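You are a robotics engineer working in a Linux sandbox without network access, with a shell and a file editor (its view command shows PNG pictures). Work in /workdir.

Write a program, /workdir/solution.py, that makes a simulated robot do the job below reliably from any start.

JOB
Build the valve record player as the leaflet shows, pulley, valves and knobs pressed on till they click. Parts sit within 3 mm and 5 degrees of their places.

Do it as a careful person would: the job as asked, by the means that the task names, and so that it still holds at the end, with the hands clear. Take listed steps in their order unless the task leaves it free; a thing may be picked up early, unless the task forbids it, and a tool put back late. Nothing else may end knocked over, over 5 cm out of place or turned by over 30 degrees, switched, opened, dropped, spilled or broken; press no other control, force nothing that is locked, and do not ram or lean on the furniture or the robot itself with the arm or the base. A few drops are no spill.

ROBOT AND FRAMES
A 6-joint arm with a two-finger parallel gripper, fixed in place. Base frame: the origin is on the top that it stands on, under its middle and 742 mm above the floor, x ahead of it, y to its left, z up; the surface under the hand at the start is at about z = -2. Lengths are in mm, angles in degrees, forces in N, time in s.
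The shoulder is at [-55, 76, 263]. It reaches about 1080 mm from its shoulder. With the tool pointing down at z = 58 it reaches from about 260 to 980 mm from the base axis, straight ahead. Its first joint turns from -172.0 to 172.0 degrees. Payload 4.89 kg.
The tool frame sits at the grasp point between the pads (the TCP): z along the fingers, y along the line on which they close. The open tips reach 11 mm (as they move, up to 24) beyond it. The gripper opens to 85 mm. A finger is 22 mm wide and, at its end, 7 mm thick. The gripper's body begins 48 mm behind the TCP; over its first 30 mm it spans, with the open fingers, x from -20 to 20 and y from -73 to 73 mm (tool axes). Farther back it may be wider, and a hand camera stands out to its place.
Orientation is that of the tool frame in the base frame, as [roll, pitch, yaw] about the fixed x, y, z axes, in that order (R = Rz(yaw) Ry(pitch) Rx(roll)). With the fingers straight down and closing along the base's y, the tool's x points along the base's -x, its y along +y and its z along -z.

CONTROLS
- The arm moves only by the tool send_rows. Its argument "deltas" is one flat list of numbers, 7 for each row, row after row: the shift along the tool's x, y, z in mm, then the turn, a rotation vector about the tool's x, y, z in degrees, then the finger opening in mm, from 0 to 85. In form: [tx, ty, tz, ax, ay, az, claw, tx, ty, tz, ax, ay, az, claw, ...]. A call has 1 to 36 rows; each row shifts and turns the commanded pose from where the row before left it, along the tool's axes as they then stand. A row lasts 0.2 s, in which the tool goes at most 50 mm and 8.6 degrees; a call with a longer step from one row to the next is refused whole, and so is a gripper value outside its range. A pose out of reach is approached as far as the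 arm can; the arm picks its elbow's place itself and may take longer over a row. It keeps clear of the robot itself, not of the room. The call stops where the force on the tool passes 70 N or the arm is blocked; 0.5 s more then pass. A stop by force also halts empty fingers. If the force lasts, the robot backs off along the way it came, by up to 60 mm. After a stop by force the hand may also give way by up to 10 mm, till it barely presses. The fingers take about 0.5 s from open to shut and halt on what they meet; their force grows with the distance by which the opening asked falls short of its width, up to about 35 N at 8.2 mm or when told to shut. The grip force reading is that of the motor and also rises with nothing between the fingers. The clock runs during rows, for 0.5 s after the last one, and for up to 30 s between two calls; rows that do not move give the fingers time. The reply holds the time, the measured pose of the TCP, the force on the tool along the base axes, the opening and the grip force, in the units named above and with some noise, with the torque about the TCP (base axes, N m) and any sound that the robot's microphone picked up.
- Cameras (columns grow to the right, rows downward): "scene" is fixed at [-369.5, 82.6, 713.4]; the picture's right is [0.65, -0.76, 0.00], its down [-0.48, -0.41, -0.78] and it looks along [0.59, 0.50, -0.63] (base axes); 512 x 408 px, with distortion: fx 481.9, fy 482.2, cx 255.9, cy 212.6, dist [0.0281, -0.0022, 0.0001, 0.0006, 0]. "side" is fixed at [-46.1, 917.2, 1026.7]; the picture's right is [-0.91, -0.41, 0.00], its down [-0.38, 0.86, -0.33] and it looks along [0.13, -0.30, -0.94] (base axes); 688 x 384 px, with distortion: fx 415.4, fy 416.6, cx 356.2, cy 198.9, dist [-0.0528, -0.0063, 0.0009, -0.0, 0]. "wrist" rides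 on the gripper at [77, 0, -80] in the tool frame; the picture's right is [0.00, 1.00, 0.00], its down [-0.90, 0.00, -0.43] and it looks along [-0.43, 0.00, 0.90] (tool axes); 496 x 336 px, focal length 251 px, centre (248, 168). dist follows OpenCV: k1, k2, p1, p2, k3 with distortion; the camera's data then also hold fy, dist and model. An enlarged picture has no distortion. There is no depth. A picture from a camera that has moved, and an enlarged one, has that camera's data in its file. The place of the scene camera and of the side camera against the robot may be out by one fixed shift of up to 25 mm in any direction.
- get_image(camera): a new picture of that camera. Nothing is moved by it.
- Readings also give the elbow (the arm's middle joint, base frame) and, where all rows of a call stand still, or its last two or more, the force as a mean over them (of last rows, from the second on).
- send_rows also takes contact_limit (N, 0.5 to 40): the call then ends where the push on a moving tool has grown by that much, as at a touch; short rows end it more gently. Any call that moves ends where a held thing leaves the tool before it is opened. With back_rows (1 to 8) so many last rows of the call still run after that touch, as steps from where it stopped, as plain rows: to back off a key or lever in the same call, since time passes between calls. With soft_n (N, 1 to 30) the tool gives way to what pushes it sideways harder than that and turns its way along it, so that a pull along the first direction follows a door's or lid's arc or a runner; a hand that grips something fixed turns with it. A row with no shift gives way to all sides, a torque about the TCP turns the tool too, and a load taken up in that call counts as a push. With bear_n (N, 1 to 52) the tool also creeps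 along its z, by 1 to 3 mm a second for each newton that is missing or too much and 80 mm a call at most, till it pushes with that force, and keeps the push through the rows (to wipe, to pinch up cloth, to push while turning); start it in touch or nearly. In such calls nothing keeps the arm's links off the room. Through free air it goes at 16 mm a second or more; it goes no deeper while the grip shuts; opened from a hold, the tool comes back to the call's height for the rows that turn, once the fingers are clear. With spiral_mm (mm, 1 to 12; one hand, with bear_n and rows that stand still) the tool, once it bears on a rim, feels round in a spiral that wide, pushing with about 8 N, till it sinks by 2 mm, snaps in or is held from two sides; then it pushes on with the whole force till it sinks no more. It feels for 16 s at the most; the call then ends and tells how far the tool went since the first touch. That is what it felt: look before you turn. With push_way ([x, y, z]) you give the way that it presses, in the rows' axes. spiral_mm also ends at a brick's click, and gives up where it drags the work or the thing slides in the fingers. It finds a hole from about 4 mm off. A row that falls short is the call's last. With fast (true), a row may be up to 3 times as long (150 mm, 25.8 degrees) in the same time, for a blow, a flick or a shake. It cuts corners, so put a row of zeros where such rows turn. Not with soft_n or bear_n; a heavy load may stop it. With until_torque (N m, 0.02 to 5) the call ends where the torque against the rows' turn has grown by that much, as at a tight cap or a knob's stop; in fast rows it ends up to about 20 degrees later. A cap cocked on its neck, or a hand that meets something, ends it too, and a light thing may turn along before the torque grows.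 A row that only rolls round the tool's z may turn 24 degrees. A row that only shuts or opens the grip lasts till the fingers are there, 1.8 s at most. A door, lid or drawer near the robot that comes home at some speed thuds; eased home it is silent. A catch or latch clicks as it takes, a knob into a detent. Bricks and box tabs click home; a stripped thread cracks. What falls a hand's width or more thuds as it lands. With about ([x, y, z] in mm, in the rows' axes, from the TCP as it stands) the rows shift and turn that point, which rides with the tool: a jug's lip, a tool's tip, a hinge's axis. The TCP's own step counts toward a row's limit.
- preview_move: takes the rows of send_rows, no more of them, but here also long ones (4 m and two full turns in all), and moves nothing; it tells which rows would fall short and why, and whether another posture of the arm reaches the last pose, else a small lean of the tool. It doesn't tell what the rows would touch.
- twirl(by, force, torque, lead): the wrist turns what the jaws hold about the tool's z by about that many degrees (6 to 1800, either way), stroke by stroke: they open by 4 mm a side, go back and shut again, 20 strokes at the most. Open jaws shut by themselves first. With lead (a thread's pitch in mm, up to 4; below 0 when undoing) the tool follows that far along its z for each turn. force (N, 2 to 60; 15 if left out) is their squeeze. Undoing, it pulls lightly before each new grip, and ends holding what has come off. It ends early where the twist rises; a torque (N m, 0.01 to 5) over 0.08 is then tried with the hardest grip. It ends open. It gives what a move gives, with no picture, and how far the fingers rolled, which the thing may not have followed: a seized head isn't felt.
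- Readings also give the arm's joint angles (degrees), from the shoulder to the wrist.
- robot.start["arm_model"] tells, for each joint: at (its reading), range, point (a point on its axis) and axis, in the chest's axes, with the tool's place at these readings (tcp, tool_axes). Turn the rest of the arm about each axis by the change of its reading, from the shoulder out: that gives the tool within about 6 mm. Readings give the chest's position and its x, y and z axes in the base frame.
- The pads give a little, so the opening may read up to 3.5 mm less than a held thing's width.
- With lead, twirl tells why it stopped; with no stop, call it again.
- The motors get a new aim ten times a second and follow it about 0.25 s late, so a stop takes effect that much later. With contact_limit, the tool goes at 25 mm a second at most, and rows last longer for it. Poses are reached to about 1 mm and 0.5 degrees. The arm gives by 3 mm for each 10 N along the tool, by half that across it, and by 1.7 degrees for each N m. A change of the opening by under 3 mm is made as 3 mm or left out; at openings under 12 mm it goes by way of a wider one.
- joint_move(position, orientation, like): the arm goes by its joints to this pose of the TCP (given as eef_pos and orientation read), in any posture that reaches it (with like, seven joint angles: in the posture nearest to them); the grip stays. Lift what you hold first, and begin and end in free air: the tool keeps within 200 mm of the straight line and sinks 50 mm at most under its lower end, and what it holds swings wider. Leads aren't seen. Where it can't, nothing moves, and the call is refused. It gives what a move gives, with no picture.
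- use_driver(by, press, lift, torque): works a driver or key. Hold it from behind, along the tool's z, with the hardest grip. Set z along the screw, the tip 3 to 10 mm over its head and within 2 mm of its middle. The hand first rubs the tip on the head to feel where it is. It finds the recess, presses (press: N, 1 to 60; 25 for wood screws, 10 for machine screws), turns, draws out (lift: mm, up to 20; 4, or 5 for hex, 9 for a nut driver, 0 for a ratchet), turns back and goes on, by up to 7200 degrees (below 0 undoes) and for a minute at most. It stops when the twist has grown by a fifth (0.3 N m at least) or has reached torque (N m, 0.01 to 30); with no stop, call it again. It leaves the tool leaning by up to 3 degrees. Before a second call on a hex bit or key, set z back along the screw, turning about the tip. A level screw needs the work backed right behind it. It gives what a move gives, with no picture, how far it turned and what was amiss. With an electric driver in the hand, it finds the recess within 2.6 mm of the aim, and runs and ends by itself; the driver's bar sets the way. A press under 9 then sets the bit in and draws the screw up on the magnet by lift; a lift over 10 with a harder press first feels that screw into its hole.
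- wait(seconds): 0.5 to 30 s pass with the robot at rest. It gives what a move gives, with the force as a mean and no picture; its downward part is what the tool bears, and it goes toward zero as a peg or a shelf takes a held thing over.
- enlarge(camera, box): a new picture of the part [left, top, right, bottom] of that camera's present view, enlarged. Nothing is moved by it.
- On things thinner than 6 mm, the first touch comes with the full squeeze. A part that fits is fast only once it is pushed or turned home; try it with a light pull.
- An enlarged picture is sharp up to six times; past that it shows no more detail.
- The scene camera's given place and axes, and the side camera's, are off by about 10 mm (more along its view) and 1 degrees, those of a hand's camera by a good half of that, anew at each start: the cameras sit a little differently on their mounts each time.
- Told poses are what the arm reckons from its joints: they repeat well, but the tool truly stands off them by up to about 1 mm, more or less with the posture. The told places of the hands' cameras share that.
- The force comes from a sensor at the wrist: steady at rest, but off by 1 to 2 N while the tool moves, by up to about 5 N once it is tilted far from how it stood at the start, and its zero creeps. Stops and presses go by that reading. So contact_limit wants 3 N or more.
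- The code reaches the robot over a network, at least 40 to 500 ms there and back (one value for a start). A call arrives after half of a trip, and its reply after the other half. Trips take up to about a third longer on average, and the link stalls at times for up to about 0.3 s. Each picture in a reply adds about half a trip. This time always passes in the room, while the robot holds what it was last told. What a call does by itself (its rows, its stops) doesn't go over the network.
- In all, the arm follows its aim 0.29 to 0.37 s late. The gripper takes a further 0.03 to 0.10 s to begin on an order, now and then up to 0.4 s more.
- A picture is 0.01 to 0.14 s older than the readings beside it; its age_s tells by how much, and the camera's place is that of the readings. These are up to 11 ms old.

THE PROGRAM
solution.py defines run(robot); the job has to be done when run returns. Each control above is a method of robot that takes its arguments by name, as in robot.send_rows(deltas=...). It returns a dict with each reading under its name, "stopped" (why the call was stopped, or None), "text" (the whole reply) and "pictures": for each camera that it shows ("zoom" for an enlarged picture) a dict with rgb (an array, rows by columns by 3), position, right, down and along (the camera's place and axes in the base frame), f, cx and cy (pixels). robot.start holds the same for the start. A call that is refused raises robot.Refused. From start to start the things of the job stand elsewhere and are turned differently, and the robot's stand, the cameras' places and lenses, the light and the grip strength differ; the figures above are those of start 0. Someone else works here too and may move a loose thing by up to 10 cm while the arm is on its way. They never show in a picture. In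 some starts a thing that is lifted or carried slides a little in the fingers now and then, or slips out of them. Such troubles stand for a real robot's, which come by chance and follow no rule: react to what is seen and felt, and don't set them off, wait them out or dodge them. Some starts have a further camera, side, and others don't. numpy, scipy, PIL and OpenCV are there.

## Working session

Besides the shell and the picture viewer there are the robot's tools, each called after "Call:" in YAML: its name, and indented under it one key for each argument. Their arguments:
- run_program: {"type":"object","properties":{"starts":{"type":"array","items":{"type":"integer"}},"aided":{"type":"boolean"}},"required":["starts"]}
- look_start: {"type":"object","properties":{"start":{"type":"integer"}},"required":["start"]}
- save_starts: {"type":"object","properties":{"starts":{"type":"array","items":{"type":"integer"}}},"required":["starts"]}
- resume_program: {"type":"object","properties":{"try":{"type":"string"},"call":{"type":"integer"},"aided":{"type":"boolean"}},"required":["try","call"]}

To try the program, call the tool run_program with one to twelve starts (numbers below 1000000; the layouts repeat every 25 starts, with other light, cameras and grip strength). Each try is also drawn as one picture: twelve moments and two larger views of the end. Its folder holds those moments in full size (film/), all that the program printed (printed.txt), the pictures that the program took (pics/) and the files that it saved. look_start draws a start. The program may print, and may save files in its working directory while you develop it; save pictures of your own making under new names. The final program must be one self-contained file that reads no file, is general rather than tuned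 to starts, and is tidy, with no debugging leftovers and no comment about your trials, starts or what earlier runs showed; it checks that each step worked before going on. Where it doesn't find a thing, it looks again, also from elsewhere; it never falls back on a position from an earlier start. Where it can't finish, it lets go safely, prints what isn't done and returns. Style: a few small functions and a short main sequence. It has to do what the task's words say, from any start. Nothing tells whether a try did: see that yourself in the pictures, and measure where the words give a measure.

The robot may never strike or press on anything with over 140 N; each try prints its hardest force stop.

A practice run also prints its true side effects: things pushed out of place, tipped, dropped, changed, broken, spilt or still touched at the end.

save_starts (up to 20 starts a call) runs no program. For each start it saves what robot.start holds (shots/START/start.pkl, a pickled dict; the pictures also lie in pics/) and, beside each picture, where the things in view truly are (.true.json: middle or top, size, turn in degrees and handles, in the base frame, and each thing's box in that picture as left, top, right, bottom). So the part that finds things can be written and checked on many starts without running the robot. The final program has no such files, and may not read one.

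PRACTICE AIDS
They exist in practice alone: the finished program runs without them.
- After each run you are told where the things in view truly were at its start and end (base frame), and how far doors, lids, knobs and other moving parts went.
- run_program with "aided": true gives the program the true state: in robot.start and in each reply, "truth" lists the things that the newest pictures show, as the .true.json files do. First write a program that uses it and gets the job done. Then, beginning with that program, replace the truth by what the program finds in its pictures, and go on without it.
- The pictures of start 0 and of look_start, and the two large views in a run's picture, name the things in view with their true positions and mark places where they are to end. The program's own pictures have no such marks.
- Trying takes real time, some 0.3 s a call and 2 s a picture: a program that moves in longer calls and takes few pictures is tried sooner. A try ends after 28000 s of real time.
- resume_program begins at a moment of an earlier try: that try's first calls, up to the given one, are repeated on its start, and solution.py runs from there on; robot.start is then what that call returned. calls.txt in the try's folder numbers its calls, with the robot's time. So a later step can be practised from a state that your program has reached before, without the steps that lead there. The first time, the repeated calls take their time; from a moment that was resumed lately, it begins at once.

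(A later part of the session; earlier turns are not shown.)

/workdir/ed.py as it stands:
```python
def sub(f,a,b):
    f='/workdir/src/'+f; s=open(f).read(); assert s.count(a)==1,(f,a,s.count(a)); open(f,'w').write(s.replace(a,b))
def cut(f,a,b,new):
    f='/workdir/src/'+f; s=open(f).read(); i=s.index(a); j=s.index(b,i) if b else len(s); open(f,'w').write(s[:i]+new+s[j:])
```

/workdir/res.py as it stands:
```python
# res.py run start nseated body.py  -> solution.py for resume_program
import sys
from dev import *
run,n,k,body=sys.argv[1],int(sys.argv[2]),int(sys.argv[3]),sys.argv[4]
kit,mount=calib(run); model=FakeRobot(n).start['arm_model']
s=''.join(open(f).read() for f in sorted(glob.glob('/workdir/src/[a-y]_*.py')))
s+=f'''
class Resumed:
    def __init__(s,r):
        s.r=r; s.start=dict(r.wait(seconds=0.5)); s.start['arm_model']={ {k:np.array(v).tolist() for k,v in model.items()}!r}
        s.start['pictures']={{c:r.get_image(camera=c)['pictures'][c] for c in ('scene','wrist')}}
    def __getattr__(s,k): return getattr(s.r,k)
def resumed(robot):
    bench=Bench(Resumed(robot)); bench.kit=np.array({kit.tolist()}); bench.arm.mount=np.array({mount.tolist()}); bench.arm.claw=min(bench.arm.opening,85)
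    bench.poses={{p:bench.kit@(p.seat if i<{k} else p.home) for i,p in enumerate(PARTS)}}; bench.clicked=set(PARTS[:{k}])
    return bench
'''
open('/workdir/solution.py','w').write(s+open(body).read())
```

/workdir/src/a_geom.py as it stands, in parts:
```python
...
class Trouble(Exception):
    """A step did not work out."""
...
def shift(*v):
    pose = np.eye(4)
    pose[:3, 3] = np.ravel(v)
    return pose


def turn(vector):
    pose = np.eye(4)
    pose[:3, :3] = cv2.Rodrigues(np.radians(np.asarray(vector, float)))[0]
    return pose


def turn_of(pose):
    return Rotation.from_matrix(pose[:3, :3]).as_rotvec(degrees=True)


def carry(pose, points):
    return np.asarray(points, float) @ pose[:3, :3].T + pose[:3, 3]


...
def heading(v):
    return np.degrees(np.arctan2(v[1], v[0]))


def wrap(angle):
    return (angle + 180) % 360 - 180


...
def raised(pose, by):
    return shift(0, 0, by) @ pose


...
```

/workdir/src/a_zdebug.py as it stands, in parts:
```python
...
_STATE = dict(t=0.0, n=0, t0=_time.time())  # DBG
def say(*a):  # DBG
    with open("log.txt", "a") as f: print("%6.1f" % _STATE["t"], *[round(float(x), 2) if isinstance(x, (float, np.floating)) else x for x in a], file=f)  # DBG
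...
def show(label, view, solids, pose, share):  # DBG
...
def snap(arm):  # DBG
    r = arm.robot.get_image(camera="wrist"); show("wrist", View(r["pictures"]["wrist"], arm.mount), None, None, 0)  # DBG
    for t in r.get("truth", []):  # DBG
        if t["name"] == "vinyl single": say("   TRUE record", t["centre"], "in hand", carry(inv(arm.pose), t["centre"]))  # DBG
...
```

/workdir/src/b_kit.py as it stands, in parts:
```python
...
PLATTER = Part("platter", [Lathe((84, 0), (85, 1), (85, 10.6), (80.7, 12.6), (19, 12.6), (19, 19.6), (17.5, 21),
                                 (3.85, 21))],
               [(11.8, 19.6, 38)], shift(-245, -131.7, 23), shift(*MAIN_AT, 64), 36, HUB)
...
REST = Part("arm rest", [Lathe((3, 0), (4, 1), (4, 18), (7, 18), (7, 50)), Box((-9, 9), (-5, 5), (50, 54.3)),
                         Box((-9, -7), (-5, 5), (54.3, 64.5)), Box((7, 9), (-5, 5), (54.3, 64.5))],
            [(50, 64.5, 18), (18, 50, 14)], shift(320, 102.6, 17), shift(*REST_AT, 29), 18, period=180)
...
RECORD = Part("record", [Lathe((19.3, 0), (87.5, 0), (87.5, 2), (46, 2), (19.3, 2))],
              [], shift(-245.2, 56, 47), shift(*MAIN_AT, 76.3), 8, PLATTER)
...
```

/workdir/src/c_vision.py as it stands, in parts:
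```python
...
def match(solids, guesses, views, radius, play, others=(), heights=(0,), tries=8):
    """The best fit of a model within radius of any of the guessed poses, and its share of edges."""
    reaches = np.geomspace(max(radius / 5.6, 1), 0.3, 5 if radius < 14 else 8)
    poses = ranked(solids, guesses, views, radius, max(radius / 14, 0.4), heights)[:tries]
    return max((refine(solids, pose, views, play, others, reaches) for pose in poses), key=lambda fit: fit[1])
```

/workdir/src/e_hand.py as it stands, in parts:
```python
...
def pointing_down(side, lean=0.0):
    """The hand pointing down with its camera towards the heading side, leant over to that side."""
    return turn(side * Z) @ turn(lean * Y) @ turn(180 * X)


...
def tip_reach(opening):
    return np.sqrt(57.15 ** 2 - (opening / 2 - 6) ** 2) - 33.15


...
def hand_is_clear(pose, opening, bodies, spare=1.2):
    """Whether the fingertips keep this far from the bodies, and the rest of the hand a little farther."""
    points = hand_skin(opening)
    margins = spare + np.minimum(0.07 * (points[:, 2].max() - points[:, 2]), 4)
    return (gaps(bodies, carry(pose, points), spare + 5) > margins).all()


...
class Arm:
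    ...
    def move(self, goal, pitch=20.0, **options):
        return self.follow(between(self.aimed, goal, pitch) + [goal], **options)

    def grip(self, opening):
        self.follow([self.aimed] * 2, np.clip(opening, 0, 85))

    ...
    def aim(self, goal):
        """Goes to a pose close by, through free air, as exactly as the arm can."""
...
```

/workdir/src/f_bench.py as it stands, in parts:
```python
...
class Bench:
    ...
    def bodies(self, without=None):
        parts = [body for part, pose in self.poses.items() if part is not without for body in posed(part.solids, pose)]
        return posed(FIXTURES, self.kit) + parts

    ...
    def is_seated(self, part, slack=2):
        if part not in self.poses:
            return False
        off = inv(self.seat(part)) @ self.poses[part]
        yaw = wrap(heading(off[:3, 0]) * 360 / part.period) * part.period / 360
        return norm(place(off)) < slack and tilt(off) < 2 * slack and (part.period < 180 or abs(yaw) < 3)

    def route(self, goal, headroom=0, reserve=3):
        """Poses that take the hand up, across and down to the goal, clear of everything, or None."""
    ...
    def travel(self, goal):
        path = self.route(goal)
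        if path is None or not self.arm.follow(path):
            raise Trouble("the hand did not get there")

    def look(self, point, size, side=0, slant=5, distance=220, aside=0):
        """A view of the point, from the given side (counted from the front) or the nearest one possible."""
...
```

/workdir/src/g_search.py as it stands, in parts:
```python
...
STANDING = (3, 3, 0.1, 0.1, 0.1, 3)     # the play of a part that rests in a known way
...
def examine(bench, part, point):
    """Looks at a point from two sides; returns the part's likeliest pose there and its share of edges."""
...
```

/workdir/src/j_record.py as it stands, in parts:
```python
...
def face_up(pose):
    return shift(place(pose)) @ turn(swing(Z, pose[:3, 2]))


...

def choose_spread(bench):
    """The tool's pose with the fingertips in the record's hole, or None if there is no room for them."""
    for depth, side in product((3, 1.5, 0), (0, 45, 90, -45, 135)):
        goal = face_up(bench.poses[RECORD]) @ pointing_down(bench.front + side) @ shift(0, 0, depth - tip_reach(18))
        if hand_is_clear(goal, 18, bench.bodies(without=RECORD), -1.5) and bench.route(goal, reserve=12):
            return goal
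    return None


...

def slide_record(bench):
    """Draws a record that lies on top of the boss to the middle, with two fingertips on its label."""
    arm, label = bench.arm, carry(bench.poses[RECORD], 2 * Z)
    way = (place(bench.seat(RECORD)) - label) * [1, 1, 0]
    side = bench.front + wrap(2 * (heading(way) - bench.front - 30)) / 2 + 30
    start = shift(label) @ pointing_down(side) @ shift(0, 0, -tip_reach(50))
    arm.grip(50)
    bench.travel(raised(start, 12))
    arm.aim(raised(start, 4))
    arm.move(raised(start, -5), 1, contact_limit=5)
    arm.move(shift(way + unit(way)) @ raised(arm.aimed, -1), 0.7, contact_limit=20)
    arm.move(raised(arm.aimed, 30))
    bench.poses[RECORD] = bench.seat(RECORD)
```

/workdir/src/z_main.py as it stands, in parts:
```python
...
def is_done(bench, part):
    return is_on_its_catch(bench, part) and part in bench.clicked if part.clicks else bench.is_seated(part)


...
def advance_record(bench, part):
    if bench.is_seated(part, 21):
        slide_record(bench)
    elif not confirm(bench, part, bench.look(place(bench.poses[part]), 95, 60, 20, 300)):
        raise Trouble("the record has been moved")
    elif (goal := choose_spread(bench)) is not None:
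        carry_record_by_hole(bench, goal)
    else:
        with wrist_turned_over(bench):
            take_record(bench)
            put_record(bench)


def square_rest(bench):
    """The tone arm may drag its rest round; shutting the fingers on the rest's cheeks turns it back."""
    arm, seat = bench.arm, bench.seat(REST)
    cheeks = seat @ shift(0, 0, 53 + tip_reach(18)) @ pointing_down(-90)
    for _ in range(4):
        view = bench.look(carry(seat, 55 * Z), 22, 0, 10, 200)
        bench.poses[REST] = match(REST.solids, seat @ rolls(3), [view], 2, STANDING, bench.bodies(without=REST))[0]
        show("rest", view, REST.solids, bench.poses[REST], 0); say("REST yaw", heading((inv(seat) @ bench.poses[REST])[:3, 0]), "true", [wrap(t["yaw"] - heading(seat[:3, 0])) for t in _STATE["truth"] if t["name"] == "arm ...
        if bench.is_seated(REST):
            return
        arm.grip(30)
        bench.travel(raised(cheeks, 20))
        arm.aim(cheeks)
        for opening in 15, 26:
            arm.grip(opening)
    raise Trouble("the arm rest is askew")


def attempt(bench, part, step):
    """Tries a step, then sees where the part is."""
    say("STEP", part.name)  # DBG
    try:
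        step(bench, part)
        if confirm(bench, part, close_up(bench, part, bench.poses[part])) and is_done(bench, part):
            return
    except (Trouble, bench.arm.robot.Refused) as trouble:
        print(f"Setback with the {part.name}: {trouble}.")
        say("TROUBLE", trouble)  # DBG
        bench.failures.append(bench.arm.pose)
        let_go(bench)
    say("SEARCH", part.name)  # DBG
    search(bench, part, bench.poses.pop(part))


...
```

```bash
cd /workdir; cat > t.py <<'EOF'
from ed import *
cut('j_record.py','def choose_spread(','def slide_record(','''def spread(lean, depth):
    """The tool's pose with the fingertips that far through the record's hole."""
    return pointing_down(0, lean) @ shift(0, 0, depth + abs(lean) / 5 - tip_reach(18))


def choose_spread(bench):
    """The squarest way into the record's hole that the hand has room for: the tool's pose and its lean."""
    for lean, depth, side in product((0, 8, -8, 16, -16, 24, -24), (3, 0), sorted(range(-150, 181, 30), key=abs)):
        goal = face_up(bench.poses[RECORD]) @ turn((bench.front + side) * Z) @ spread(lean, depth)
        if hand_is_clear(goal, 18, bench.bodies(without=RECORD), -1.5) and bench.route(goal, reserve=12):
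            say("record spread", lean, depth, side)  # DBG
            return goal, lean
    return None


def carry_record_by_hole(bench, goal, lean):
    """Spreads the fingertips in the hole of a fallen record, and sets them down on the platter's boss."""
    arm = bench.arm
    boss = shift(carry(bench.poses[PLATTER], (21 + abs(lean) / 2.6) * Z)) @ turn(bench.front * Z) @ spread(lean, 0)
    arm.grip(0)
    bench.travel(goal @ shift(0, 0, -25))
    arm.aim(goal @ shift(0, 0, -16))
    arm.move(arm.aimed @ shift(0, 0, 16.5), 1.5, contact_limit=4)
    arm.grip(28)
    if arm.opening > 24:
        raise Trouble("the fingers missed the record's hole")
    bench.load = RECORD, inv(arm.pose) @ face_up(bench.poses.pop(RECORD))
    snap(arm)  # DBG
    bench.travel(raised(boss, 30))
    snap(arm)  # DBG
    arm.aim(raised(boss, 5))
    arm.move(raised(arm.aimed, -4.5), 1, contact_limit=4)
    arm.grip(13)
    bench.poses[RECORD], bench.load = bench.seat(RECORD), None
    arm.move(raised(arm.aimed, 100))
    arm.grip(85)


''')
cut('z_main.py','    elif (goal := choose_spread','    else:\n        with','''    elif way_in := choose_spread(bench):
        carry_record_by_hole(bench, *way_in)
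''')
cut('z_main.py','def square_rest','def attempt','''def square_rest(bench):
    """The tone arm may drag its rest round; if so, the fingers turn the rest back by its cheeks."""
    arm, seat = bench.arm, bench.seat(REST)
    guesses = [seat @ turn(yaw * Z) for yaw in range(-24, 25, 3)]
    for _ in range(4):
        view = bench.look(carry(seat, 55 * Z), 22, 0, 10, 200)
        bench.poses[REST], _ = match(REST.solids[1:], guesses, [view], 2, (*STANDING[:5], 30), bench.bodies(without=REST))
        show("rest", view, REST.solids, bench.poses[REST], _); say("REST yaw", heading((inv(seat) @ bench.poses[REST])[:3, 0]), "true", *[wrap(t["yaw"] - heading(seat[:3, 0])) for t in _STATE["truth"] if t["name"] == "arm rest"])  # DBG
        if bench.is_seated(REST):
            return
        cheeks = bench.poses[REST] @ shift(0, 0, 53 + tip_reach(18)) @ pointing_down(-90)
        arm.grip(30)
        bench.travel(raised(cheeks, 20))
        arm.aim(cheeks)
        arm.grip(14)
        arm.move(arm.aimed @ turn(turn_of(inv(seat) @ bench.poses[REST]) * Z))
        arm.grip(26)
    raise Trouble("the arm rest is askew")


''')
EOF
python t.py; cat src/z_main.py > exp/b3.py; cat >> exp/b3.py <<'EOF'

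def run(robot):
    bench=resumed(robot); arm=bench.arm
    bench.poses[RECORD]=examine(bench,RECORD,carry(bench.kit,(-243,-1,40)))[0]
    for tries in range(4):
        if not is_done(bench, RECORD): attempt(bench, RECORD, advance_record)
    seat=bench.seat(REST)
    for a in (5,-12):
        cheeks = seat @ shift(0, 0, 53 + tip_reach(18)) @ pointing_down(-90)
        arm.grip(30); bench.travel(raised(cheeks, 20)); arm.aim(cheeks); arm.grip(15); arm.move(arm.aimed@turn(a*Z)); arm.grip(26)
        square_rest(bench)
EOF
python res.py 027_start39 39 15 exp/b3.py
```

```text
(no output)
```

Call:
resume_program:
  try: "027_start39"
  call: 682
  aided: true

```text
start 39: the program crashed; ended at 1119 s after 105 calls; force stops 0; side effects: rp record is still touched; picture: runs/030_start39/film.png
truly, at the start (base frame, mm): main bearing middle [23.0, 387.0, 13.0], turned -177.0 degrees; spindle hub middle [156.0, 307.0, 45.0], turned -86.0 degrees; drive motor middle [82.0, 367.0, 60.0], turned -86.0 degrees; vinyl single middle [277.0, 947.0, 48.0], turned -86.0 degrees; idler wheel middle [147.0, 437.0, 41.0], turned -86.0 degrees; arm pillar middle [357.0, 451.0, 49.0], turned -86.0 degrees; platter middle [90.0, 934.0, 34.0], turned -86.0 degrees; record weight middle [226.0, 312.0, 45.0], turned -86.0 degrees; tone arm middle [73.0, 648.0, 29.0], turned 4.0 degrees; arm rest middle [361.0, 386.0, 50.0], turned -86.0 degrees; counterweight middle [366.0, 322.0, 42.0], turned -86.0 degrees; motor pulley middle [86.0, 303.0, 41.0], turned -86.0 degrees; radio valve middle [287.0, 447.0, 58.0], turned -86.0 degrees; radio valve middle [291.0, 382.0, 58.0], turned -86.0 degrees; radio valve middle [296.0, 317.0, 58.0], turned -86.0 degrees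; control knob middle [217.0, 442.0, 43.0], turned -86.0 degrees
truly, at the end (base frame, mm): spindle hub middle [238.0, 700.0, 65.0], turned -85.0 degrees; drive motor middle [318.0, 793.0, 48.0], turned -50.0 degrees; vinyl single middle [-126.0, 450.0, 280.0], turned -8.0 degrees; idler wheel middle [311.0, 770.0, 67.0], turned -41.0 degrees; arm pillar middle [313.0, 582.0, 61.0], turned -26.0 degrees; platter middle [238.0, 700.0, 74.0], turned -151.0 degrees; record weight middle [226.0, 312.0, 45.0], turned -86.0 degrees; tone arm middle [252.0, 577.0, 87.0], turned -85.0 degrees; arm rest middle [218.0, 576.0, 61.0], turned -86.0 degrees; counterweight middle [344.0, 585.0, 90.0], turned -86.0 degrees; motor pulley middle [318.0, 793.0, 67.0], turned -56.0 degrees; radio valve middle [348.0, 532.0, 80.0], turned -86.0 degrees; radio valve middle [306.0, 530.0, 80.0], turned -86.0 degrees; radio valve middle [264.0, 526.0, 80.0], turned -86.0 degrees; control knob middle [220.0, 523.0, 58.0], turned -86.0 degrees; control knob middle [177.0, 521.0, 58.0], turned -84.0 degrees
Setback with the record: the fingers missed the record's hole.
Traceback (most recent call last):
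  File "solution.py", line 1484, in run
    if not is_done(bench, RECORD): attempt(bench, RECORD, advance_record)
                                   ~~~~~~~^^^^^^^^^^^^^^^^^^^^^^^^^^^^^^^
  File "solution.py", line 1445, in attempt
    search(bench, part, bench.poses.pop(part))
    ~~~~~~^^^^^^^^^^^^^^^^^^^^^^^^^^^^^^^^^^^^
  File "solution.py", line 948, in search
    raise Trouble(f"the {part.name} is not to be found")
<run_path>.Trouble: the record is not to be found
```

```bash
cd /workdir; awk '/REST/{f=1} !f' runs/030_start39/log.txt | grep -v "view" | cut -c1-130 | head -50;  grep "REST" runs/030_start39/log.txt
```

```text
 833.1     . [343.2 585.3 132. ] [ 0.3  -0.06 -0.59] 28.9 0.1 
 838.4     . [222.1 916.4 240.4] [ 0.07 -0.37 -0.56] 28.9 0.1 
 840.8     . [217.2 909.7 239.1] [ 0.65  0.03 -0.85] 28.9 0.1 
 840.8 examined [-243.02   -1.07   40.17] 21.62 1.18 0.66 true (0.5 -0.2 0.2) tilt 22
 840.8 STEP record
 859.2     . [188.4 875.7 239.7] [ 0.7  -0.8  -0.66] 28.9 0.0 
 859.2    off [-243.64   -0.56   39.24] [-0.61  0.14  0.  ] true (1.1 -0.4 0.2) tilt 22
 859.2 record spread 8 3 30
 863.0     . [188.4 875.7 239.7] [ 0.68 -0.82 -0.69] 0.0 29.4 
 866.7     . [200.2 937.   78.9] [ 0.4 -0.5 -1. ] 0.0 28.8 
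 867.7     . [204.2 938.1  71.1] [ 0.2 -0.8 -0.5] 0.0 29.0 
 867.7       aim [-0.16  0.15 -0.28]
 871.1     . [211.7 940.4  55.9] [-0.1 -0.2 -0.8] 0.0 29.1 
 873.1     . [210.8 940.4  58.9] [-1.01 -0.83  2.42] 24.5 0.1 
 873.1 TROUBLE the fingers missed the record's hole
 874.9     . [210.6 940.2  58.5] [ 0.37 -0.45 -1.19] 32.3 0.0 
 876.5     . [212.1 940.1  96.2] [ 0.6 -0.9 -1.7] 32.3 0.1 
 876.5 SEARCH record
 881.2     . [222.3 917.  240.2] [ 0.06 -0.28 -0.83] 32.3 0.0 
 883.9     . [217.1 910.3 238.6] [ 0.24 -0.04 -0.96] 32.3 0.0 
 883.9 examined [-265.86   21.95   83.67] 47.27 11.74 0.06 true (50.2 -27.0 134.7) tilt 4
 903.9     . [224.6 882.3 297.2] [-0.04 -0.43 -0.57] 32.3 0.0 
 903.9 leads [(0.33, array([-328.,  -87.,   27.]))]
 910.6     . [ 78.9 963.9 213. ] [ 0.42 -0.53 -0.94] 32.3 0.0 
 914.4     . [120.  939.1 210.6] [ 0.32 -0.63 -0.86] 32.3 0.0 
 914.4 examined [-300.    -75.58   85.62] 49.6 11.34 0.11 true (44.9 -24.1 106.7) tilt 19
 939.6     . [194.4 842.1 275.9] [ 0.73 -0.67 -1.19] 32.3 0.0 
 939.6 leads []
 946.6     . [ 42.  883.7 296.7] [-0.26 -0.87 -0.53] 32.3 0.0 
 946.6 leads []
 952.5     . [316.3 703.8 299.3] [ 0.05 -0.49 -0.71] 32.3 0.0 
 952.5 leads []
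 958.6     . [ 77.6 687.6 300. ] [-0.05 -0.03 -0.67] 32.3 0.1 
 958.6 leads [(0.14, array([ -81., -115.,   67.]))]
 963.4     . [145.1 773.5 266. ] [ 0.19  0.42 -0.74] 32.3 0.0 
 967.9     . [114.3 739.9 265.3] [ 0.67 -0.23 -0.76] 32.3 0.1 
 967.9 examined [ -90.36 -125.73   70.87] 51.47 -5.14 0.05 true (38.4 6.4 174.5) tilt 4
 988.2     . [-112.   675.   299.7] [ 0.06  0.04 -0.69] 32.3 0.1 
 988.2 leads [(0.14, array([-100., -287.,   18.]))]
 993.2     . [-27.8 781.4 217.2] [ 0.3   0.37 -0.63] 32.3 0.0 
 997.7     . [-58.1 748.1 216.3] [ 0.52 -0.37 -0.96] 32.3 0.2 
 997.7 examined [ -87.01 -304.61   14.43] 4.16 9.08 0.04 true (14.6 14.3 181.9) tilt 5
1020.4     . [333.4 454.3 298.9] [ 0.29 -0.09 -0.58] 32.3 0.0 
1020.4 leads []
1025.2     . [ 93.8 438.7 300. ] [-0.33 -0.04 -0.94] 32.3 0.0 
1025.2 leads []
1030.1     . [-95.6 425.9 299.7] [-0.81 -0.02 -0.74] 32.3 0.0 
1030.1 leads []
1037.1     . [224.4 882.7 296.3] [ 0.28 -0.35 -0.36] 32.3 0.0 
1037.1 leads []
```

```bash
cd /workdir && wc -l src/*.py && cat src/j_record.py && cat src/z_main.py && cat exp/b3.py | tail -60
```

```text
  187 src/a_geom.py
   32 src/a_zdebug.py
  101 src/b_kit.py
  136 src/c_vision.py
   31 src/d_kitfind.py
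  183 src/e_hand.py
  137 src/f_bench.py
  164 src/g_search.py
  110 src/h_plan.py
  142 src/i_steps.py
  135 src/j_record.py
  110 src/z_main.py
 1468 total


# ---------------------------------------------------------------- the record
# It is too wide for the fingers, so they pinch its rim by the faces, with the hand almost level.

def pinch(skew, lean=0):
    """The tool's pose at the rim's +x side; skew turns the hand in the record's plane, lean lifts the wrist."""
    return shift(87.5, 0, 1) @ turn(skew * Z) @ turn(-(90 + lean) * Y) @ shift(0, 0, 14 - tip_reach(2)) @ turn(-90 * Z)


def tipped(pose, pivot, angle):
    """The record with its +x side lifted, resting on an edge at x = -pivot."""
    return pose @ shift(-pivot, 0, 0) @ turn(-angle * Y) @ shift(pivot, 0, 0)


def face_up(pose):
    return shift(place(pose)) @ turn(swing(Z, pose[:3, 2]))


@contextmanager
def wrist_turned_over(bench):
    """Puts the wrist into the posture that keeps it above a level hand, and back afterwards."""
    arm = bench.arm
    bench.travel(bench.kit @ shift(120, -100, 330) @ pointing_down(-90))
    upright = arm.joints
    arm.bend(np.r_[upright[:4], upright[4] - 100, -90, -90])
    level = arm.pose
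    try:
        yield
    finally:
        if bench.load:
            let_go(bench)
        bench.travel(level)
        arm.bend(upright)


def choose_pinch(bench):
    """The squarest pinch that the hand has room for: the tool's pose and its skew."""
    record, bodies, others = face_up(bench.poses[RECORD]), bench.bodies(), bench.bodies(without=RECORD)
    ways = sorted(product(range(-15, 46, 15), range(0, 20, 2)), key=lambda way: abs(way[0]) / 5 + way[1])
    for (skew, lean), side in product(ways, sorted(range(-75, 120, 3), key=abs)):
        goal = tipped(record @ turn((bench.front + 26 + side - skew) * Z), 30, lean / 2.6) @ pinch(skew, lean)
        way_down = (raised(goal @ shift(0, 0, -30), height) for height in (0, 20, 50))
        if carry(goal, hand_skin(32))[:, 2].min() > bench.kit[2, 3] and hand_is_clear(goal, 32, others, 0):
            if all(hand_is_clear(tool, 32, bodies, 0) for tool in way_down) and bench.route(goal, reserve=15):
                say("record", skew, lean, side)  # DBG
                return goal, skew
    raise Trouble("the record lies where the hand cannot take it")


def take_record(bench):
    """Slides one finger under the rim; as the hand shuts, that finger tips the record up a little."""
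    arm = bench.arm
    arm.grip(32)
    goal, skew = choose_pinch(bench)
    bench.travel(raised(goal @ shift(0, 0, -30), 15))
    arm.aim(goal @ shift(0, 0, -30))
    if not arm.move(goal, 5, contact_limit=8):
        raise Trouble("something keeps the fingers from the record")
    arm.grip(0)
    if arm.opening < 1:
        raise Trouble("the fingers missed the record")
    bench.load = RECORD, shift(0, 0, 3) @ inv(pinch(skew))  # the closing fingers push it away a little
    del bench.poses[RECORD]


def put_record(bench):
    """Lowers the hole over the platter's boss, far side first, and slips the lower finger out."""
    arm = bench.arm
    goals = [tipped(bench.seat(RECORD) @ turn((side - 55) * Z), 82, angle) @ inv(bench.load[1])
             for angle, side in product((4.2, 4.7, 5.2, 6), sorted(range(-60, 35, 5), key=abs))]
    goal = next((goal for goal in goals if hand_is_clear(goal, 2, bench.bodies(), 0) and bench.route(goal)), None)
    if goal is None:
        raise Trouble("the hand has no room by the platter")
    say("  record put", [g is goal for g in goals].index(True), wrap(heading(-goal[:3, 2]) - bench.front))  # DBG
    bench.travel(raised(goal, 35))
    snap(arm)  # DBG
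    arm.aim(raised(goal, 6))
    arm.move(raised(arm.aimed, -6), 2)
    arm.grip(6)
    bench.poses[RECORD], bench.load = bench.seat(RECORD), None
    arm.move(arm.aimed @ shift(0, 0, -35), 3)


def spread(lean, depth):
    """The tool's pose with the fingertips that far through the record's hole."""
    return pointing_down(0, lean) @ shift(0, 0, depth + abs(lean) / 5 - tip_reach(18))


def choose_spread(bench):
    """The squarest way into the record's hole that the hand has room for: the tool's pose and its lean."""
    for lean, depth, side in product((0, 8, -8, 16, -16, 24, -24), (3, 0), sorted(range(-150, 181, 30), key=abs)):
        goal = face_up(bench.poses[RECORD]) @ turn((bench.front + side) * Z) @ spread(lean, depth)
        if hand_is_clear(goal, 18, bench.bodies(without=RECORD), -1.5) and bench.route(goal, reserve=12):
            say("record spread", lean, depth, side)  # DBG
            return goal, lean
    return None


def carry_record_by_hole(bench, goal, lean):
    """Spreads the fingertips in the hole of a fallen record, and sets them down on the platter's boss."""
    arm = bench.arm
    boss = shift(carry(bench.poses[PLATTER], (21 + abs(lean) / 2.6) * Z)) @ turn(bench.front * Z) @ spread(lean, 0)
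    arm.grip(0)
    bench.travel(goal @ shift(0, 0, -25))
    arm.aim(goal @ shift(0, 0, -16))
    arm.move(arm.aimed @ shift(0, 0, 16.5), 1.5, contact_limit=4)
    arm.grip(28)
    if arm.opening > 24:
        raise Trouble("the fingers missed the record's hole")
    bench.load = RECORD, inv(arm.pose) @ face_up(bench.poses.pop(RECORD))
    snap(arm)  # DBG
    bench.travel(raised(boss, 30))
    snap(arm)  # DBG
    arm.aim(raised(boss, 5))
    arm.move(raised(arm.aimed, -4.5), 1, contact_limit=4)
    arm.grip(13)
    bench.poses[RECORD], bench.load = bench.seat(RECORD), None
    arm.move(raised(arm.aimed, 100))
    arm.grip(85)


def slide_record(bench):
    """Draws a record that lies on top of the boss to the middle, with two fingertips on its label."""
    arm, label = bench.arm, carry(bench.poses[RECORD], 2 * Z)
    way = (place(bench.seat(RECORD)) - label) * [1, 1, 0]
    side = bench.front + wrap(2 * (heading(way) - bench.front - 30)) / 2 + 30
    start = shift(label) @ pointing_down(side) @ shift(0, 0, -tip_reach(50))
    arm.grip(50)
    bench.travel(raised(start, 12))
    arm.aim(raised(start, 4))
    arm.move(raised(start, -5), 1, contact_limit=5)
    arm.move(shift(way + unit(way)) @ raised(arm.aimed, -1), 0.7, contact_limit=20)
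    arm.move(raised(arm.aimed, 30))
    bench.poses[RECORD] = bench.seat(RECORD)


# ---------------------------------------------------------------- the job

def is_on_its_catch(bench, part):
    return part.clicks and bench.is_seated(part, 6.5)


def is_done(bench, part):
    return is_on_its_catch(bench, part) and part in bench.clicked if part.clicks else bench.is_seated(part)


def lay_out(bench, part):
    plan = plan_laying_out(bench, part)
    take(bench, part, plan)
    put(bench, plan)


def advance(bench, part):
    """Takes a part as far towards sitting in its place as one grip allows."""
    if not is_on_its_catch(bench, part):
        plan = plan_seating(bench, part) or plan_laying_out(bench, part)
        take(bench, part, plan)
        if part is PLATTER:  # it is heavy, so it goes between the record and the tone arm, not over them
            bench.travel(shift(carry(bench.kit, (-150, -110, 100)) - place(plan.target)) @ plan.target @ plan.grasp)
        put(bench, plan)
    if is_on_its_catch(bench, part) and part not in bench.clicked:
        press(bench, part)


def advance_record(bench, part):
    if bench.is_seated(part, 21):
        slide_record(bench)
    elif not confirm(bench, part, bench.look(place(bench.poses[part]), 95, 60, 20, 300)):
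        raise Trouble("the record has been moved")
    elif way_in := choose_spread(bench):
        carry_record_by_hole(bench, *way_in)
    else:
        with wrist_turned_over(bench):
            take_record(bench)
            put_record(bench)


def square_rest(bench):
    """The tone arm may drag its rest round; if so, the fingers turn the rest back by its cheeks."""
    arm, seat = bench.arm, bench.seat(REST)
    guesses = [seat @ turn(yaw * Z) for yaw in range(-24, 25, 3)]
    for _ in range(4):
        view = bench.look(carry(seat, 55 * Z), 22, 0, 10, 200)
        bench.poses[REST], _ = match(REST.solids[1:], guesses, [view], 2, (*STANDING[:5], 30), bench.bodies(without=REST))
        show("rest", view, REST.solids, bench.poses[REST], _); say("REST yaw", heading((inv(seat) @ bench.poses[REST])[:3, 0]), "true", *[wrap(t["yaw"] - heading(seat[:3, 0])) for t in _STATE["truth"] if t["name"] == "arm rest"])  # DBG
        if bench.is_seated(REST):
            return
        cheeks = bench.poses[REST] @ shift(0, 0, 53 + tip_reach(18)) @ pointing_down(-90)
        arm.grip(30)
        bench.travel(raised(cheeks, 20))
        arm.aim(cheeks)
        arm.grip(14)
        arm.move(arm.aimed @ turn(turn_of(inv(seat) @ bench.poses[REST]) * Z))
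        arm.grip(26)
    raise Trouble("the arm rest is askew")


def attempt(bench, part, step):
    """Tries a step, then sees where the part is."""
    say("STEP", part.name)  # DBG
    try:
        step(bench, part)
        if confirm(bench, part, close_up(bench, part, bench.poses[part])) and is_done(bench, part):
            return
    except (Trouble, bench.arm.robot.Refused) as trouble:
        print(f"Setback with the {part.name}: {trouble}.")
        say("TROUBLE", trouble)  # DBG
        bench.failures.append(bench.arm.pose)
        let_go(bench)
    say("SEARCH", part.name)  # DBG
    search(bench, part, bench.poses.pop(part))


def gets_boxed_in(bench, part):
    """Whether a stray part could not be taken straight to its place when its turn has come."""
    later = copy(bench)
    later.poses = bench.poses | {other: bench.kit @ other.seat for other in PARTS[:PARTS.index(part)]}
    return norm(place(bench.poses[part] - bench.kit @ part.home)) > 10 and not plan_seating(later, part)


def build(bench):
    find_kit(bench)
    take_stock(bench)
    for part, _ in product(PARTS, range(2)):
        if gets_boxed_in(bench, part):
            attempt(bench, part, lay_out)
    for part, tries in product(PARTS, range(10)):
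        if not is_done(bench, part):
            if tries == 9:
                raise Trouble(f"the {part.name} will not go home")
            attempt(bench, part, advance_record if part is RECORD else advance)
    square_rest(bench)


def run(robot):
    bench = Bench(robot)
    try:
        build(bench)
        print("The record player is built.")
    except (Trouble, robot.Refused) as trouble:
        print(f"Stopped: {trouble}. Not done: {', '.join(p.name for p in PARTS if not is_done(bench, p))}.")
        with suppress(Trouble, robot.Refused):
            let_go(bench)
    bench.arm.move(raised(bench.arm.aimed, 100))


def attempt(bench, part, step):
    """Tries a step, then sees where the part is."""
    say("STEP", part.name)  # DBG
    try:
        step(bench, part)
        if confirm(bench, part, close_up(bench, part, bench.poses[part])) and is_done(bench, part):
            return
    except (Trouble, bench.arm.robot.Refused) as trouble:
        print(f"Setback with the {part.name}: {trouble}.")
        say("TROUBLE", trouble)  # DBG
        bench.failures.append(bench.arm.pose)
        let_go(bench)
    say("SEARCH", part.name)  # DBG
    search(bench, part, bench.poses.pop(part))


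def gets_boxed_in(bench, part):
    """Whether a stray part could not be taken straight to its place when its turn has come."""
    later = copy(bench)
    later.poses = bench.poses | {other: bench.kit @ other.seat for other in PARTS[:PARTS.index(part)]}
    return norm(place(bench.poses[part] - bench.kit @ part.home)) > 10 and not plan_seating(later, part)


def build(bench):
    find_kit(bench)
    take_stock(bench)
    for part, _ in product(PARTS, range(2)):
        if gets_boxed_in(bench, part):
            attempt(bench, part, lay_out)
    for part, tries in product(PARTS, range(10)):
        if not is_done(bench, part):
            if tries == 9:
                raise Trouble(f"the {part.name} will not go home")
            attempt(bench, part, advance_record if part is RECORD else advance)
    square_rest(bench)


def run(robot):
    bench = Bench(robot)
    try:
        build(bench)
        print("The record player is built.")
    except (Trouble, robot.Refused) as trouble:
        print(f"Stopped: {trouble}. Not done: {', '.join(p.name for p in PARTS if not is_done(bench, p))}.")
        with suppress(Trouble, robot.Refused):
            let_go(bench)
    bench.arm.move(raised(bench.arm.aimed, 100))

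def run(robot):
    bench=resumed(robot); arm=bench.arm
    bench.poses[RECORD]=examine(bench,RECORD,carry(bench.kit,(-243,-1,40)))[0]
    for tries in range(4):
        if not is_done(bench, RECORD): attempt(bench, RECORD, advance_record)
    seat=bench.seat(REST)
    for a in (5,-12):
        cheeks = seat @ shift(0, 0, 53 + tip_reach(18)) @ pointing_down(-90)
        arm.grip(30); bench.travel(raised(cheeks, 20)); arm.aim(cheeks); arm.grip(15); arm.move(arm.aimed@turn(a*Z)); arm.grip(26)
        square_rest(bench)
```

```bash
cd /workdir && cat src/e_hand.py src/f_bench.py
```

```text
# ---------------------------------------------------------------- the arm

def pointing_down(side, lean=0.0):
    """The hand pointing down with its camera towards the heading side, leant over to that side."""
    return turn(side * Z) @ turn(lean * Y) @ turn(180 * X)


def lean_and_side(pose):
    lean = swing(-Z, pose[:3, 2])
    return lean, heading((turn(-lean) @ pose)[:3, 0])


def tip_reach(opening):
    return np.sqrt(57.15 ** 2 - (opening / 2 - 6) ** 2) - 33.15


@lru_cache(None)
def hand_solids(opening):
    half, tip = opening / 2, tip_reach(opening)
    link = np.array([0, 34 - opening / 2.9, -12 - opening / 4 - tip])
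    solids = [Box((-20, 20), (-40, 40), (-100, -48)), Lathe((40, -200), (40, -96)),
              Box((62, 98), (-16, 16), (-120, -88)), Box((-57, -30), (-18, 18), (-125, -83))]
    for side in np.eye(4), turn(180 * Z):
        solids += [Box((-11, 11), (half, half + 7), (tip - 38, tip), side),
                   Box((-8, 8), (half, half + 11), (tip - 13, tip - 5), side),
                   Box((-8, 8), (half, half + 14), (tip - 44, tip - 12), side),
                   Box((-20, 20), (half, half + 15), (-50, tip - 39), side),
                   Box((-14, 14), (half, half + 31), (tip - 58, tip - 43), side),
                   Box((-14, 14), (-7, 7), (0, norm(link) + 7),
                       side @ shift(0, half + 24, tip - 51) @ turn(swing(Z, link)))]
    return solids


def hand_skin(opening):
    return skin(*hand_solids(min(round(opening), 85)))


def hand_is_clear(pose, opening, bodies, spare=1.2):
    """Whether the fingertips keep this far from the bodies, and the rest of the hand a little farther."""
    points = hand_skin(opening)
    margins = spare + np.minimum(0.07 * (points[:, 2].max() - points[:, 2]), 4)
    return (gaps(bodies, carry(pose, points), spare + 5) > margins).all()


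def between(start, goal, pitch=45.0, spin=0):
    """Poses from start to goal, a row apart; spin adds whole turns about the tool's axis."""
    leans, sides = zip(lean_and_side(start), lean_and_side(goal))
    twist = wrap(sides[1] - sides[0]) + 360 * spin
    count = int(max(norm(place(goal) - place(start)) / pitch, (abs(twist) + norm(leans[1] - leans[0])) / 8.4)) + 1
    return [shift(place(start) * (1 - t) + place(goal) * t) @ turn(leans[0] * (1 - t) + leans[1] * t)
            @ pointing_down(sides[0] + t * twist) for t in np.arange(1, count + 1) / count]


def rows_through(poses, claws):
    steps = [inv(a) @ b for a, b in zip(poses, poses[1:])]
    return [float(x) for step, claw in zip(steps, np.broadcast_to(claws, len(steps)))
            for x in (*place(step), *turn_of(step), claw)]


class Arm:
    """pose is where the hand is, aimed where it was told to be."""

    def __init__(self, robot):
        self.robot, self.claw, self.mount, self.clicked = robot, 85.0, np.eye(4), False
        self.read(robot.start)
        self.model = {key: np.array(value, float) for key, value in robot.start["arm_model"].items()}
        self.model["range"][5] = -155, 155  # bent farther, the hand meets the forearm
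        self.chest = shift(robot.start["chest position"])
        self.lens = View(robot.start["pictures"]["wrist"])
        self.eye = inv(self.pose) @ self.lens.told

    def read(self, reply, aimed=None):
        """Takes in a reply; tells whether its call ran to the end."""
        rotation = Rotation.from_euler("xyz", reply["orientation"], degrees=True)
        self.pose = shift(reply["eef_pos"]) @ turn(rotation.as_rotvec(degrees=True))
        self.joints, self.opening = np.array(reply["joint angles"]), reply["opening"]
        self.force = np.array(reply.get("mean force", reply["wrist_force"]))
        self.clicked |= bool(re.search("heard.*(click|snap)", reply["text"]))
        ran = not reply["stopped"] and "out of reach" not in reply["text"]
        self.aimed = aimed if ran and aimed is not None else self.pose
        log_reply(self, reply)  # DBG
        return ran

    def links(self, joints):
        """The tool's pose and the joints' places and axes at these joint angles."""
        model, pose, points, axes = self.model, self.chest, [], []
        for point, axis, angle in zip(model["point"], model["axis"], joints - model["at"]):
            points.append(carry(pose, point))
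            axes.append(pose[:3, :3] @ axis)
            pose = pose @ shift(point) @ turn(axis * angle) @ shift(-point)
        tool = shift(model["tcp"])
        tool[:3, :3] = model["tool_axes"].T
        return pose @ tool, np.array(points), np.array(axes)

    def solve(self, goal, joints):
        """The joint angles near the given ones that reach the goal, or None."""
        for _ in range(25):
            pose, points, axes = self.links(joints)
            miss = np.r_[place(goal) - place(pose), 5 * turn_of(goal @ inv(pose))]
            if norm(miss) < 1:
                return joints
            slopes = np.c_[np.radians(np.cross(axes, place(pose) - points)), 5 * axes]
            step = np.linalg.solve(slopes @ slopes.T + 0.02 * np.eye(len(joints)), slopes @ miss)
            joints = joints + step * min(1, 25 / np.abs(step).max())
        return None

    def limb_points(self, joints):
        """Points along the middle of the forearm and the wrist."""
        pose, points, axes = self.links(joints)
        wrist = carry(pose, -242 * Z)
        ends = [(points[3], points[4]), (points[4] + 20 * axes[4], points[5]), (points[5] + 20 * axes[5], wrist),
                (carry(pose, -265 * Z), carry(pose, -200 * Z))]
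        return np.concatenate([np.linspace(a, b, 6) for a, b in ends])

    def can_follow(self, poses, bodies, reserve):
        """Whether the arm gets through the poses, clear of the bodies and itself, with a reserve in its joints."""
        joints, limbs = self.joints, []
        low = np.minimum(self.model["range"][:, 0] + reserve, joints - 1)
        high = np.maximum(self.model["range"][:, 1] - 2, joints + 1)
        for pose in poses:
            before, joints = joints, self.solve(pose, joints)
            if joints is None or np.abs(joints - before).max() > 35 or (joints < low).any() or (joints > high).any():
                return False
            limbs.append(self.limb_points(joints))
        if gaps(bodies, np.array(limbs), 60.0).min() < 52:
            return False
        some = poses[::-(len(poses) // 35 + 1)][::-1] + [raised(poses[-1], -1.4 * reserve)]
        try:
            return not self.robot.preview_move(deltas=rows_through([self.aimed] + some, self.claw)).get("would fall short")
        except self.robot.Refused:
            return False

    def follow(self, poses, claws=None, **options):
        """Sends the poses as rows; tells whether all of them ran."""
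        rows = rows_through([self.aimed] + poses, self.claw if claws is None else claws)
        self.claw, aimed = rows[-1], None if "bear_n" in options else poses[-1]
        return all(self.read(self.robot.send_rows(deltas=rows[first:first + 7 * 36], **options), aimed)
                   for first in range(0, len(rows), 7 * 36))

    def move(self, goal, pitch=20.0, **options):
        return self.follow(between(self.aimed, goal, pitch) + [goal], **options)

    def grip(self, opening):
        self.follow([self.aimed] * 2, np.clip(opening, 0, 85))

    def jump(self, goal, joints):
        angles = Rotation.from_matrix(goal[:3, :3]).as_euler("xyz", degrees=True)
        reply = self.robot.joint_move(position=place(goal).tolist(), orientation=angles.tolist(), like=joints.tolist())
        if not self.read(reply, goal):
            raise Trouble("the hand was stopped on its way")

    def aim(self, goal):
        """Goes to a pose close by, through free air, as exactly as the arm can."""
        self.jump(goal, self.joints)
        for _ in range(3):
            miss = place(goal) - place(self.pose)
            if norm(miss[:2]) > 0.4:
                self.move(shift(0.5 * miss) @ self.aimed)
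        say("      aim", place(goal) - place(self.pose))  # DBG

    def bend(self, joints):
        """Turns the joints evenly to these angles."""
        for step in np.linspace(self.joints, joints, 6)[1:]:
            self.jump(self.links(step)[0], step)

    def picture(self, point=None, size=None):
        """A view from the hand's camera, enlarged to what lies within size of the point."""
        height, width = self.lens.rgb.shape[:2]
        middle = half = np.array([width, height]) / 2
        if point is not None:
            self.lens.pose = self.pose @ self.eye @ self.mount
            half = middle * np.clip(size * self.lens.scale(point) / middle[1], 1 / 6, 1)
            middle = np.clip(self.lens.pixels(point), half, 2 * middle - half)
        reply = self.robot.enlarge(camera="wrist", box=np.r_[middle - half, middle + half].tolist())
        _STATE["truth"] = reply.get("truth", [])  # DBG
        return View(reply["pictures"]["zoom"], self.mount, posed(hand_solids(round(self.opening))[4:], self.pose))

    def facing(self, point, side, slant, distance, aside=0):
        """The pose from which the camera sees the point from the heading side, slant off the vertical."""
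        sight = (turn(12 * X) @ turn(aside * Y))[:3, 2] * distance
        return shift(point) @ pointing_down(side, slant - 13.4) @ shift(-carry(self.eye, sight))


# ---------------------------------------------------------------- the bench

class Bench:
    """What is known of the work place, and moves that keep clear of it."""

    FLOOR = 100  # no loose part stands higher than this

    def __init__(self, robot):
        self.arm = Arm(robot)
        self.kit = None
        self.poses = {}         # where each part was last seen
        self.load = None        # the held part and its pose in the tool frame
        self.clicked = set()    # the parts that have been pressed home
        self.failures = []      # the hand's poses when a step went wrong

    @property
    def front(self):
        return heading(-self.kit[:3, 1])

    def bodies(self, without=None):
        parts = [body for part, pose in self.poses.items() if part is not without for body in posed(part.solids, pose)]
        return posed(FIXTURES, self.kit) + parts

    def seat(self, part):
        """Where a part belongs; it follows the part that carries it."""
        carrier = part.carrier
        seat = self.kit @ part.seat
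        if carrier is None or not self.is_seated(carrier):
            return seat
        return shift((place(self.poses[carrier] @ inv(carrier.seat) @ part.seat) - place(seat)) * [1, 1, 0]) @ seat

    def is_seated(self, part, slack=2):
        if part not in self.poses:
            return False
        off = inv(self.seat(part)) @ self.poses[part]
        yaw = wrap(heading(off[:3, 0]) * 360 / part.period) * part.period / 360
        return norm(place(off)) < slack and tilt(off) < 2 * slack and (part.period < 180 or abs(yaw) < 3)

    def route(self, goal, headroom=0, reserve=3):
        """Poses that take the hand up, across and down to the goal, clear of everything, or None."""
        arm, bodies = self.arm, self.bodies()
        points = hand_skin(arm.opening)
        if self.load:
            points = np.r_[points, carry(self.load[1], skin(*self.load[0].solids))]
        twist = wrap(lean_and_side(goal)[1] - lean_and_side(arm.pose)[1])
        for spin in 0, -np.sign(twist):
            for floor in self.kit[2, 3] + self.FLOOR + headroom + np.array([0, 25, 60, 120, 200]):
                up, over = (raised(end, max(floor - carry(end, points)[:, 2].min(), 0)) for end in (arm.pose, goal))
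                if all(gaps(bodies, carry(pose, points)).min() > 8 for pose in between(up, over, 20, spin)):
                    path = between(arm.pose, up, 20) + [up] + between(up, over, 30 if self.load else 45, spin)
                    path += [over] + between(over, goal, 20) + [goal]
                    if arm.can_follow(path, bodies, reserve):
                        return path
                    break
        return None

    def travel(self, goal):
        path = self.route(goal)
        if path is None or not self.arm.follow(path):
            raise Trouble("the hand did not get there")

    def look(self, point, size, side=0, slant=5, distance=220, aside=0):
        """A view of the point, from the given side (counted from the front) or the nearest one possible."""
        for farther, lower, other in product((0, 70), (0, 15, 30), (0, 45, 90, -45, 135, 180)):
            pose = self.arm.facing(point, self.front + side + other, slant + lower, distance + farther, aside)
            if hand_is_clear(pose, self.arm.opening, self.bodies(), 12) and (path := self.route(pose, reserve=12)):
                if self.arm.follow(path):
                    return self.arm.picture(point, size)
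        raise Trouble("there is no place to look from")


# Point in the kit frame, size, side, slant, distance and angle off the camera's axis.
SURVEY = [((150, 40, 50), 90, 0, 5, 300, 0), ((150, 40, 50), 70, -50, 10, 210, 0), ((150, 40, 50), 60, 0, 42, 230, 0),
          ((150, 40, 50), 65, 0, 13, 240, 32), ((150, 40, 50), 65, 0, 13, 240, -32), ((150, 40, 50), 65, 70, -10, 210, 0),
          ((150, 40, 50), 65, 90, 42, 230, 0), ((150, 40, 50), 65, 160, 10, 230, 0), ((-55, 55, 50), 75, 40, 20, 210, 0)]


def glimpse_kit(bench):
    """Finds the kit roughly, first with the fixed cameras, then from above."""
    arm = bench.arm
    fixed = [spot_kit(View(picture)) for name, picture in arm.robot.start["pictures"].items() if name != "wrist"]
    for (bench.kit, _), side in product(sorted(fixed, key=lambda found: -found[1]), (0, 60)):
        kit, score = spot_kit(bench.look(carry(bench.kit, (-20, -50, 45)), 999, side, 0, 400))
        say("kit", score)  # DBG
        if score > 0.45:
            return kit
    raise Trouble("the kit is not to be seen")


def sighting(view, pose):
    """Points on the plinth's fittings, with the pixels where a fit to this view has them."""
    points, pixels, _ = view.outline(posed(FITTINGS, pose))
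    return view, carry(inv(pose), points[::8]), pixels[::8]


def adjust(bench, sightings):
    """Sets the kit's pose and the camera's mount so that all views agree on the plinth's fittings."""
    def misses(x):
        for view, *_ in sightings:
            view.pose = view.told @ nudge(np.eye(4), x[:6])
        kit = nudge(bench.kit, np.r_[x[6:9], 0, 0, x[9]])
        off = [(view.pixels(carry(kit, points)) - seen) / np.sqrt(len(seen)) for view, points, seen in sightings]
        return np.r_[np.concatenate(off).ravel(), x[:3] / 20, x[3:6] / 3]

    x = least_squares(misses, np.zeros(10)).x
    say("adjust", x, norm(misses(x)[:-6]) / np.sqrt(len(sightings)))  # DBG
    misses(x)
    bench.arm.mount, bench.kit = nudge(np.eye(4), x[:6]), nudge(bench.kit, np.r_[x[6:9], 0, 0, x[9]])


def match_fittings(bench, view, point, rough):
    """The kit's pose from one view of the fittings round a point, and the share of their edges."""
    yaws, heights, radius = (np.arange(-9, 10, 1.5), range(-18, 19, 6), 32) if rough else ([0], (-4, 0, 4), 12)
    guesses = [raised(bench.kit, height) @ shift(point) @ turn(yaw * Z) @ inv(shift(point))
               for yaw, height in product(yaws, heights)]
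    return match(FITTINGS, guesses, [view], radius, (9, 9, 5, 0.5, 0.5, 2))


def find_kit(bench):
    """Measures the kit's pose, and with it how the camera sits on the hand."""
    bench.kit, sightings = glimpse_kit(bench), []
    for point, *stance in 2 * SURVEY:
        if len(sightings) < len(SURVEY):
            view = bench.look(carry(bench.kit, point), *stance)
            pose, share = match_fittings(bench, view, point, rough=len(sightings) < 3)
            show("survey", view, FITTINGS, pose, share)  # DBG
            if share > 0.65:
                sightings.append(sighting(view, pose))
                adjust(bench, sightings)
    if len(sightings) < 6:
        raise Trouble("the plinth is not to be made out")
    for _ in range(2):
        adjust(bench, [sighting(view, refine(FITTINGS, bench.kit, [view], (0.5, 0.5, 0.1, 0.02, 0.02, 0.3))[0])
                       for view, *_ in sightings])
    keep("calibration", bench.kit, bench.arm.mount)  # DBG
```

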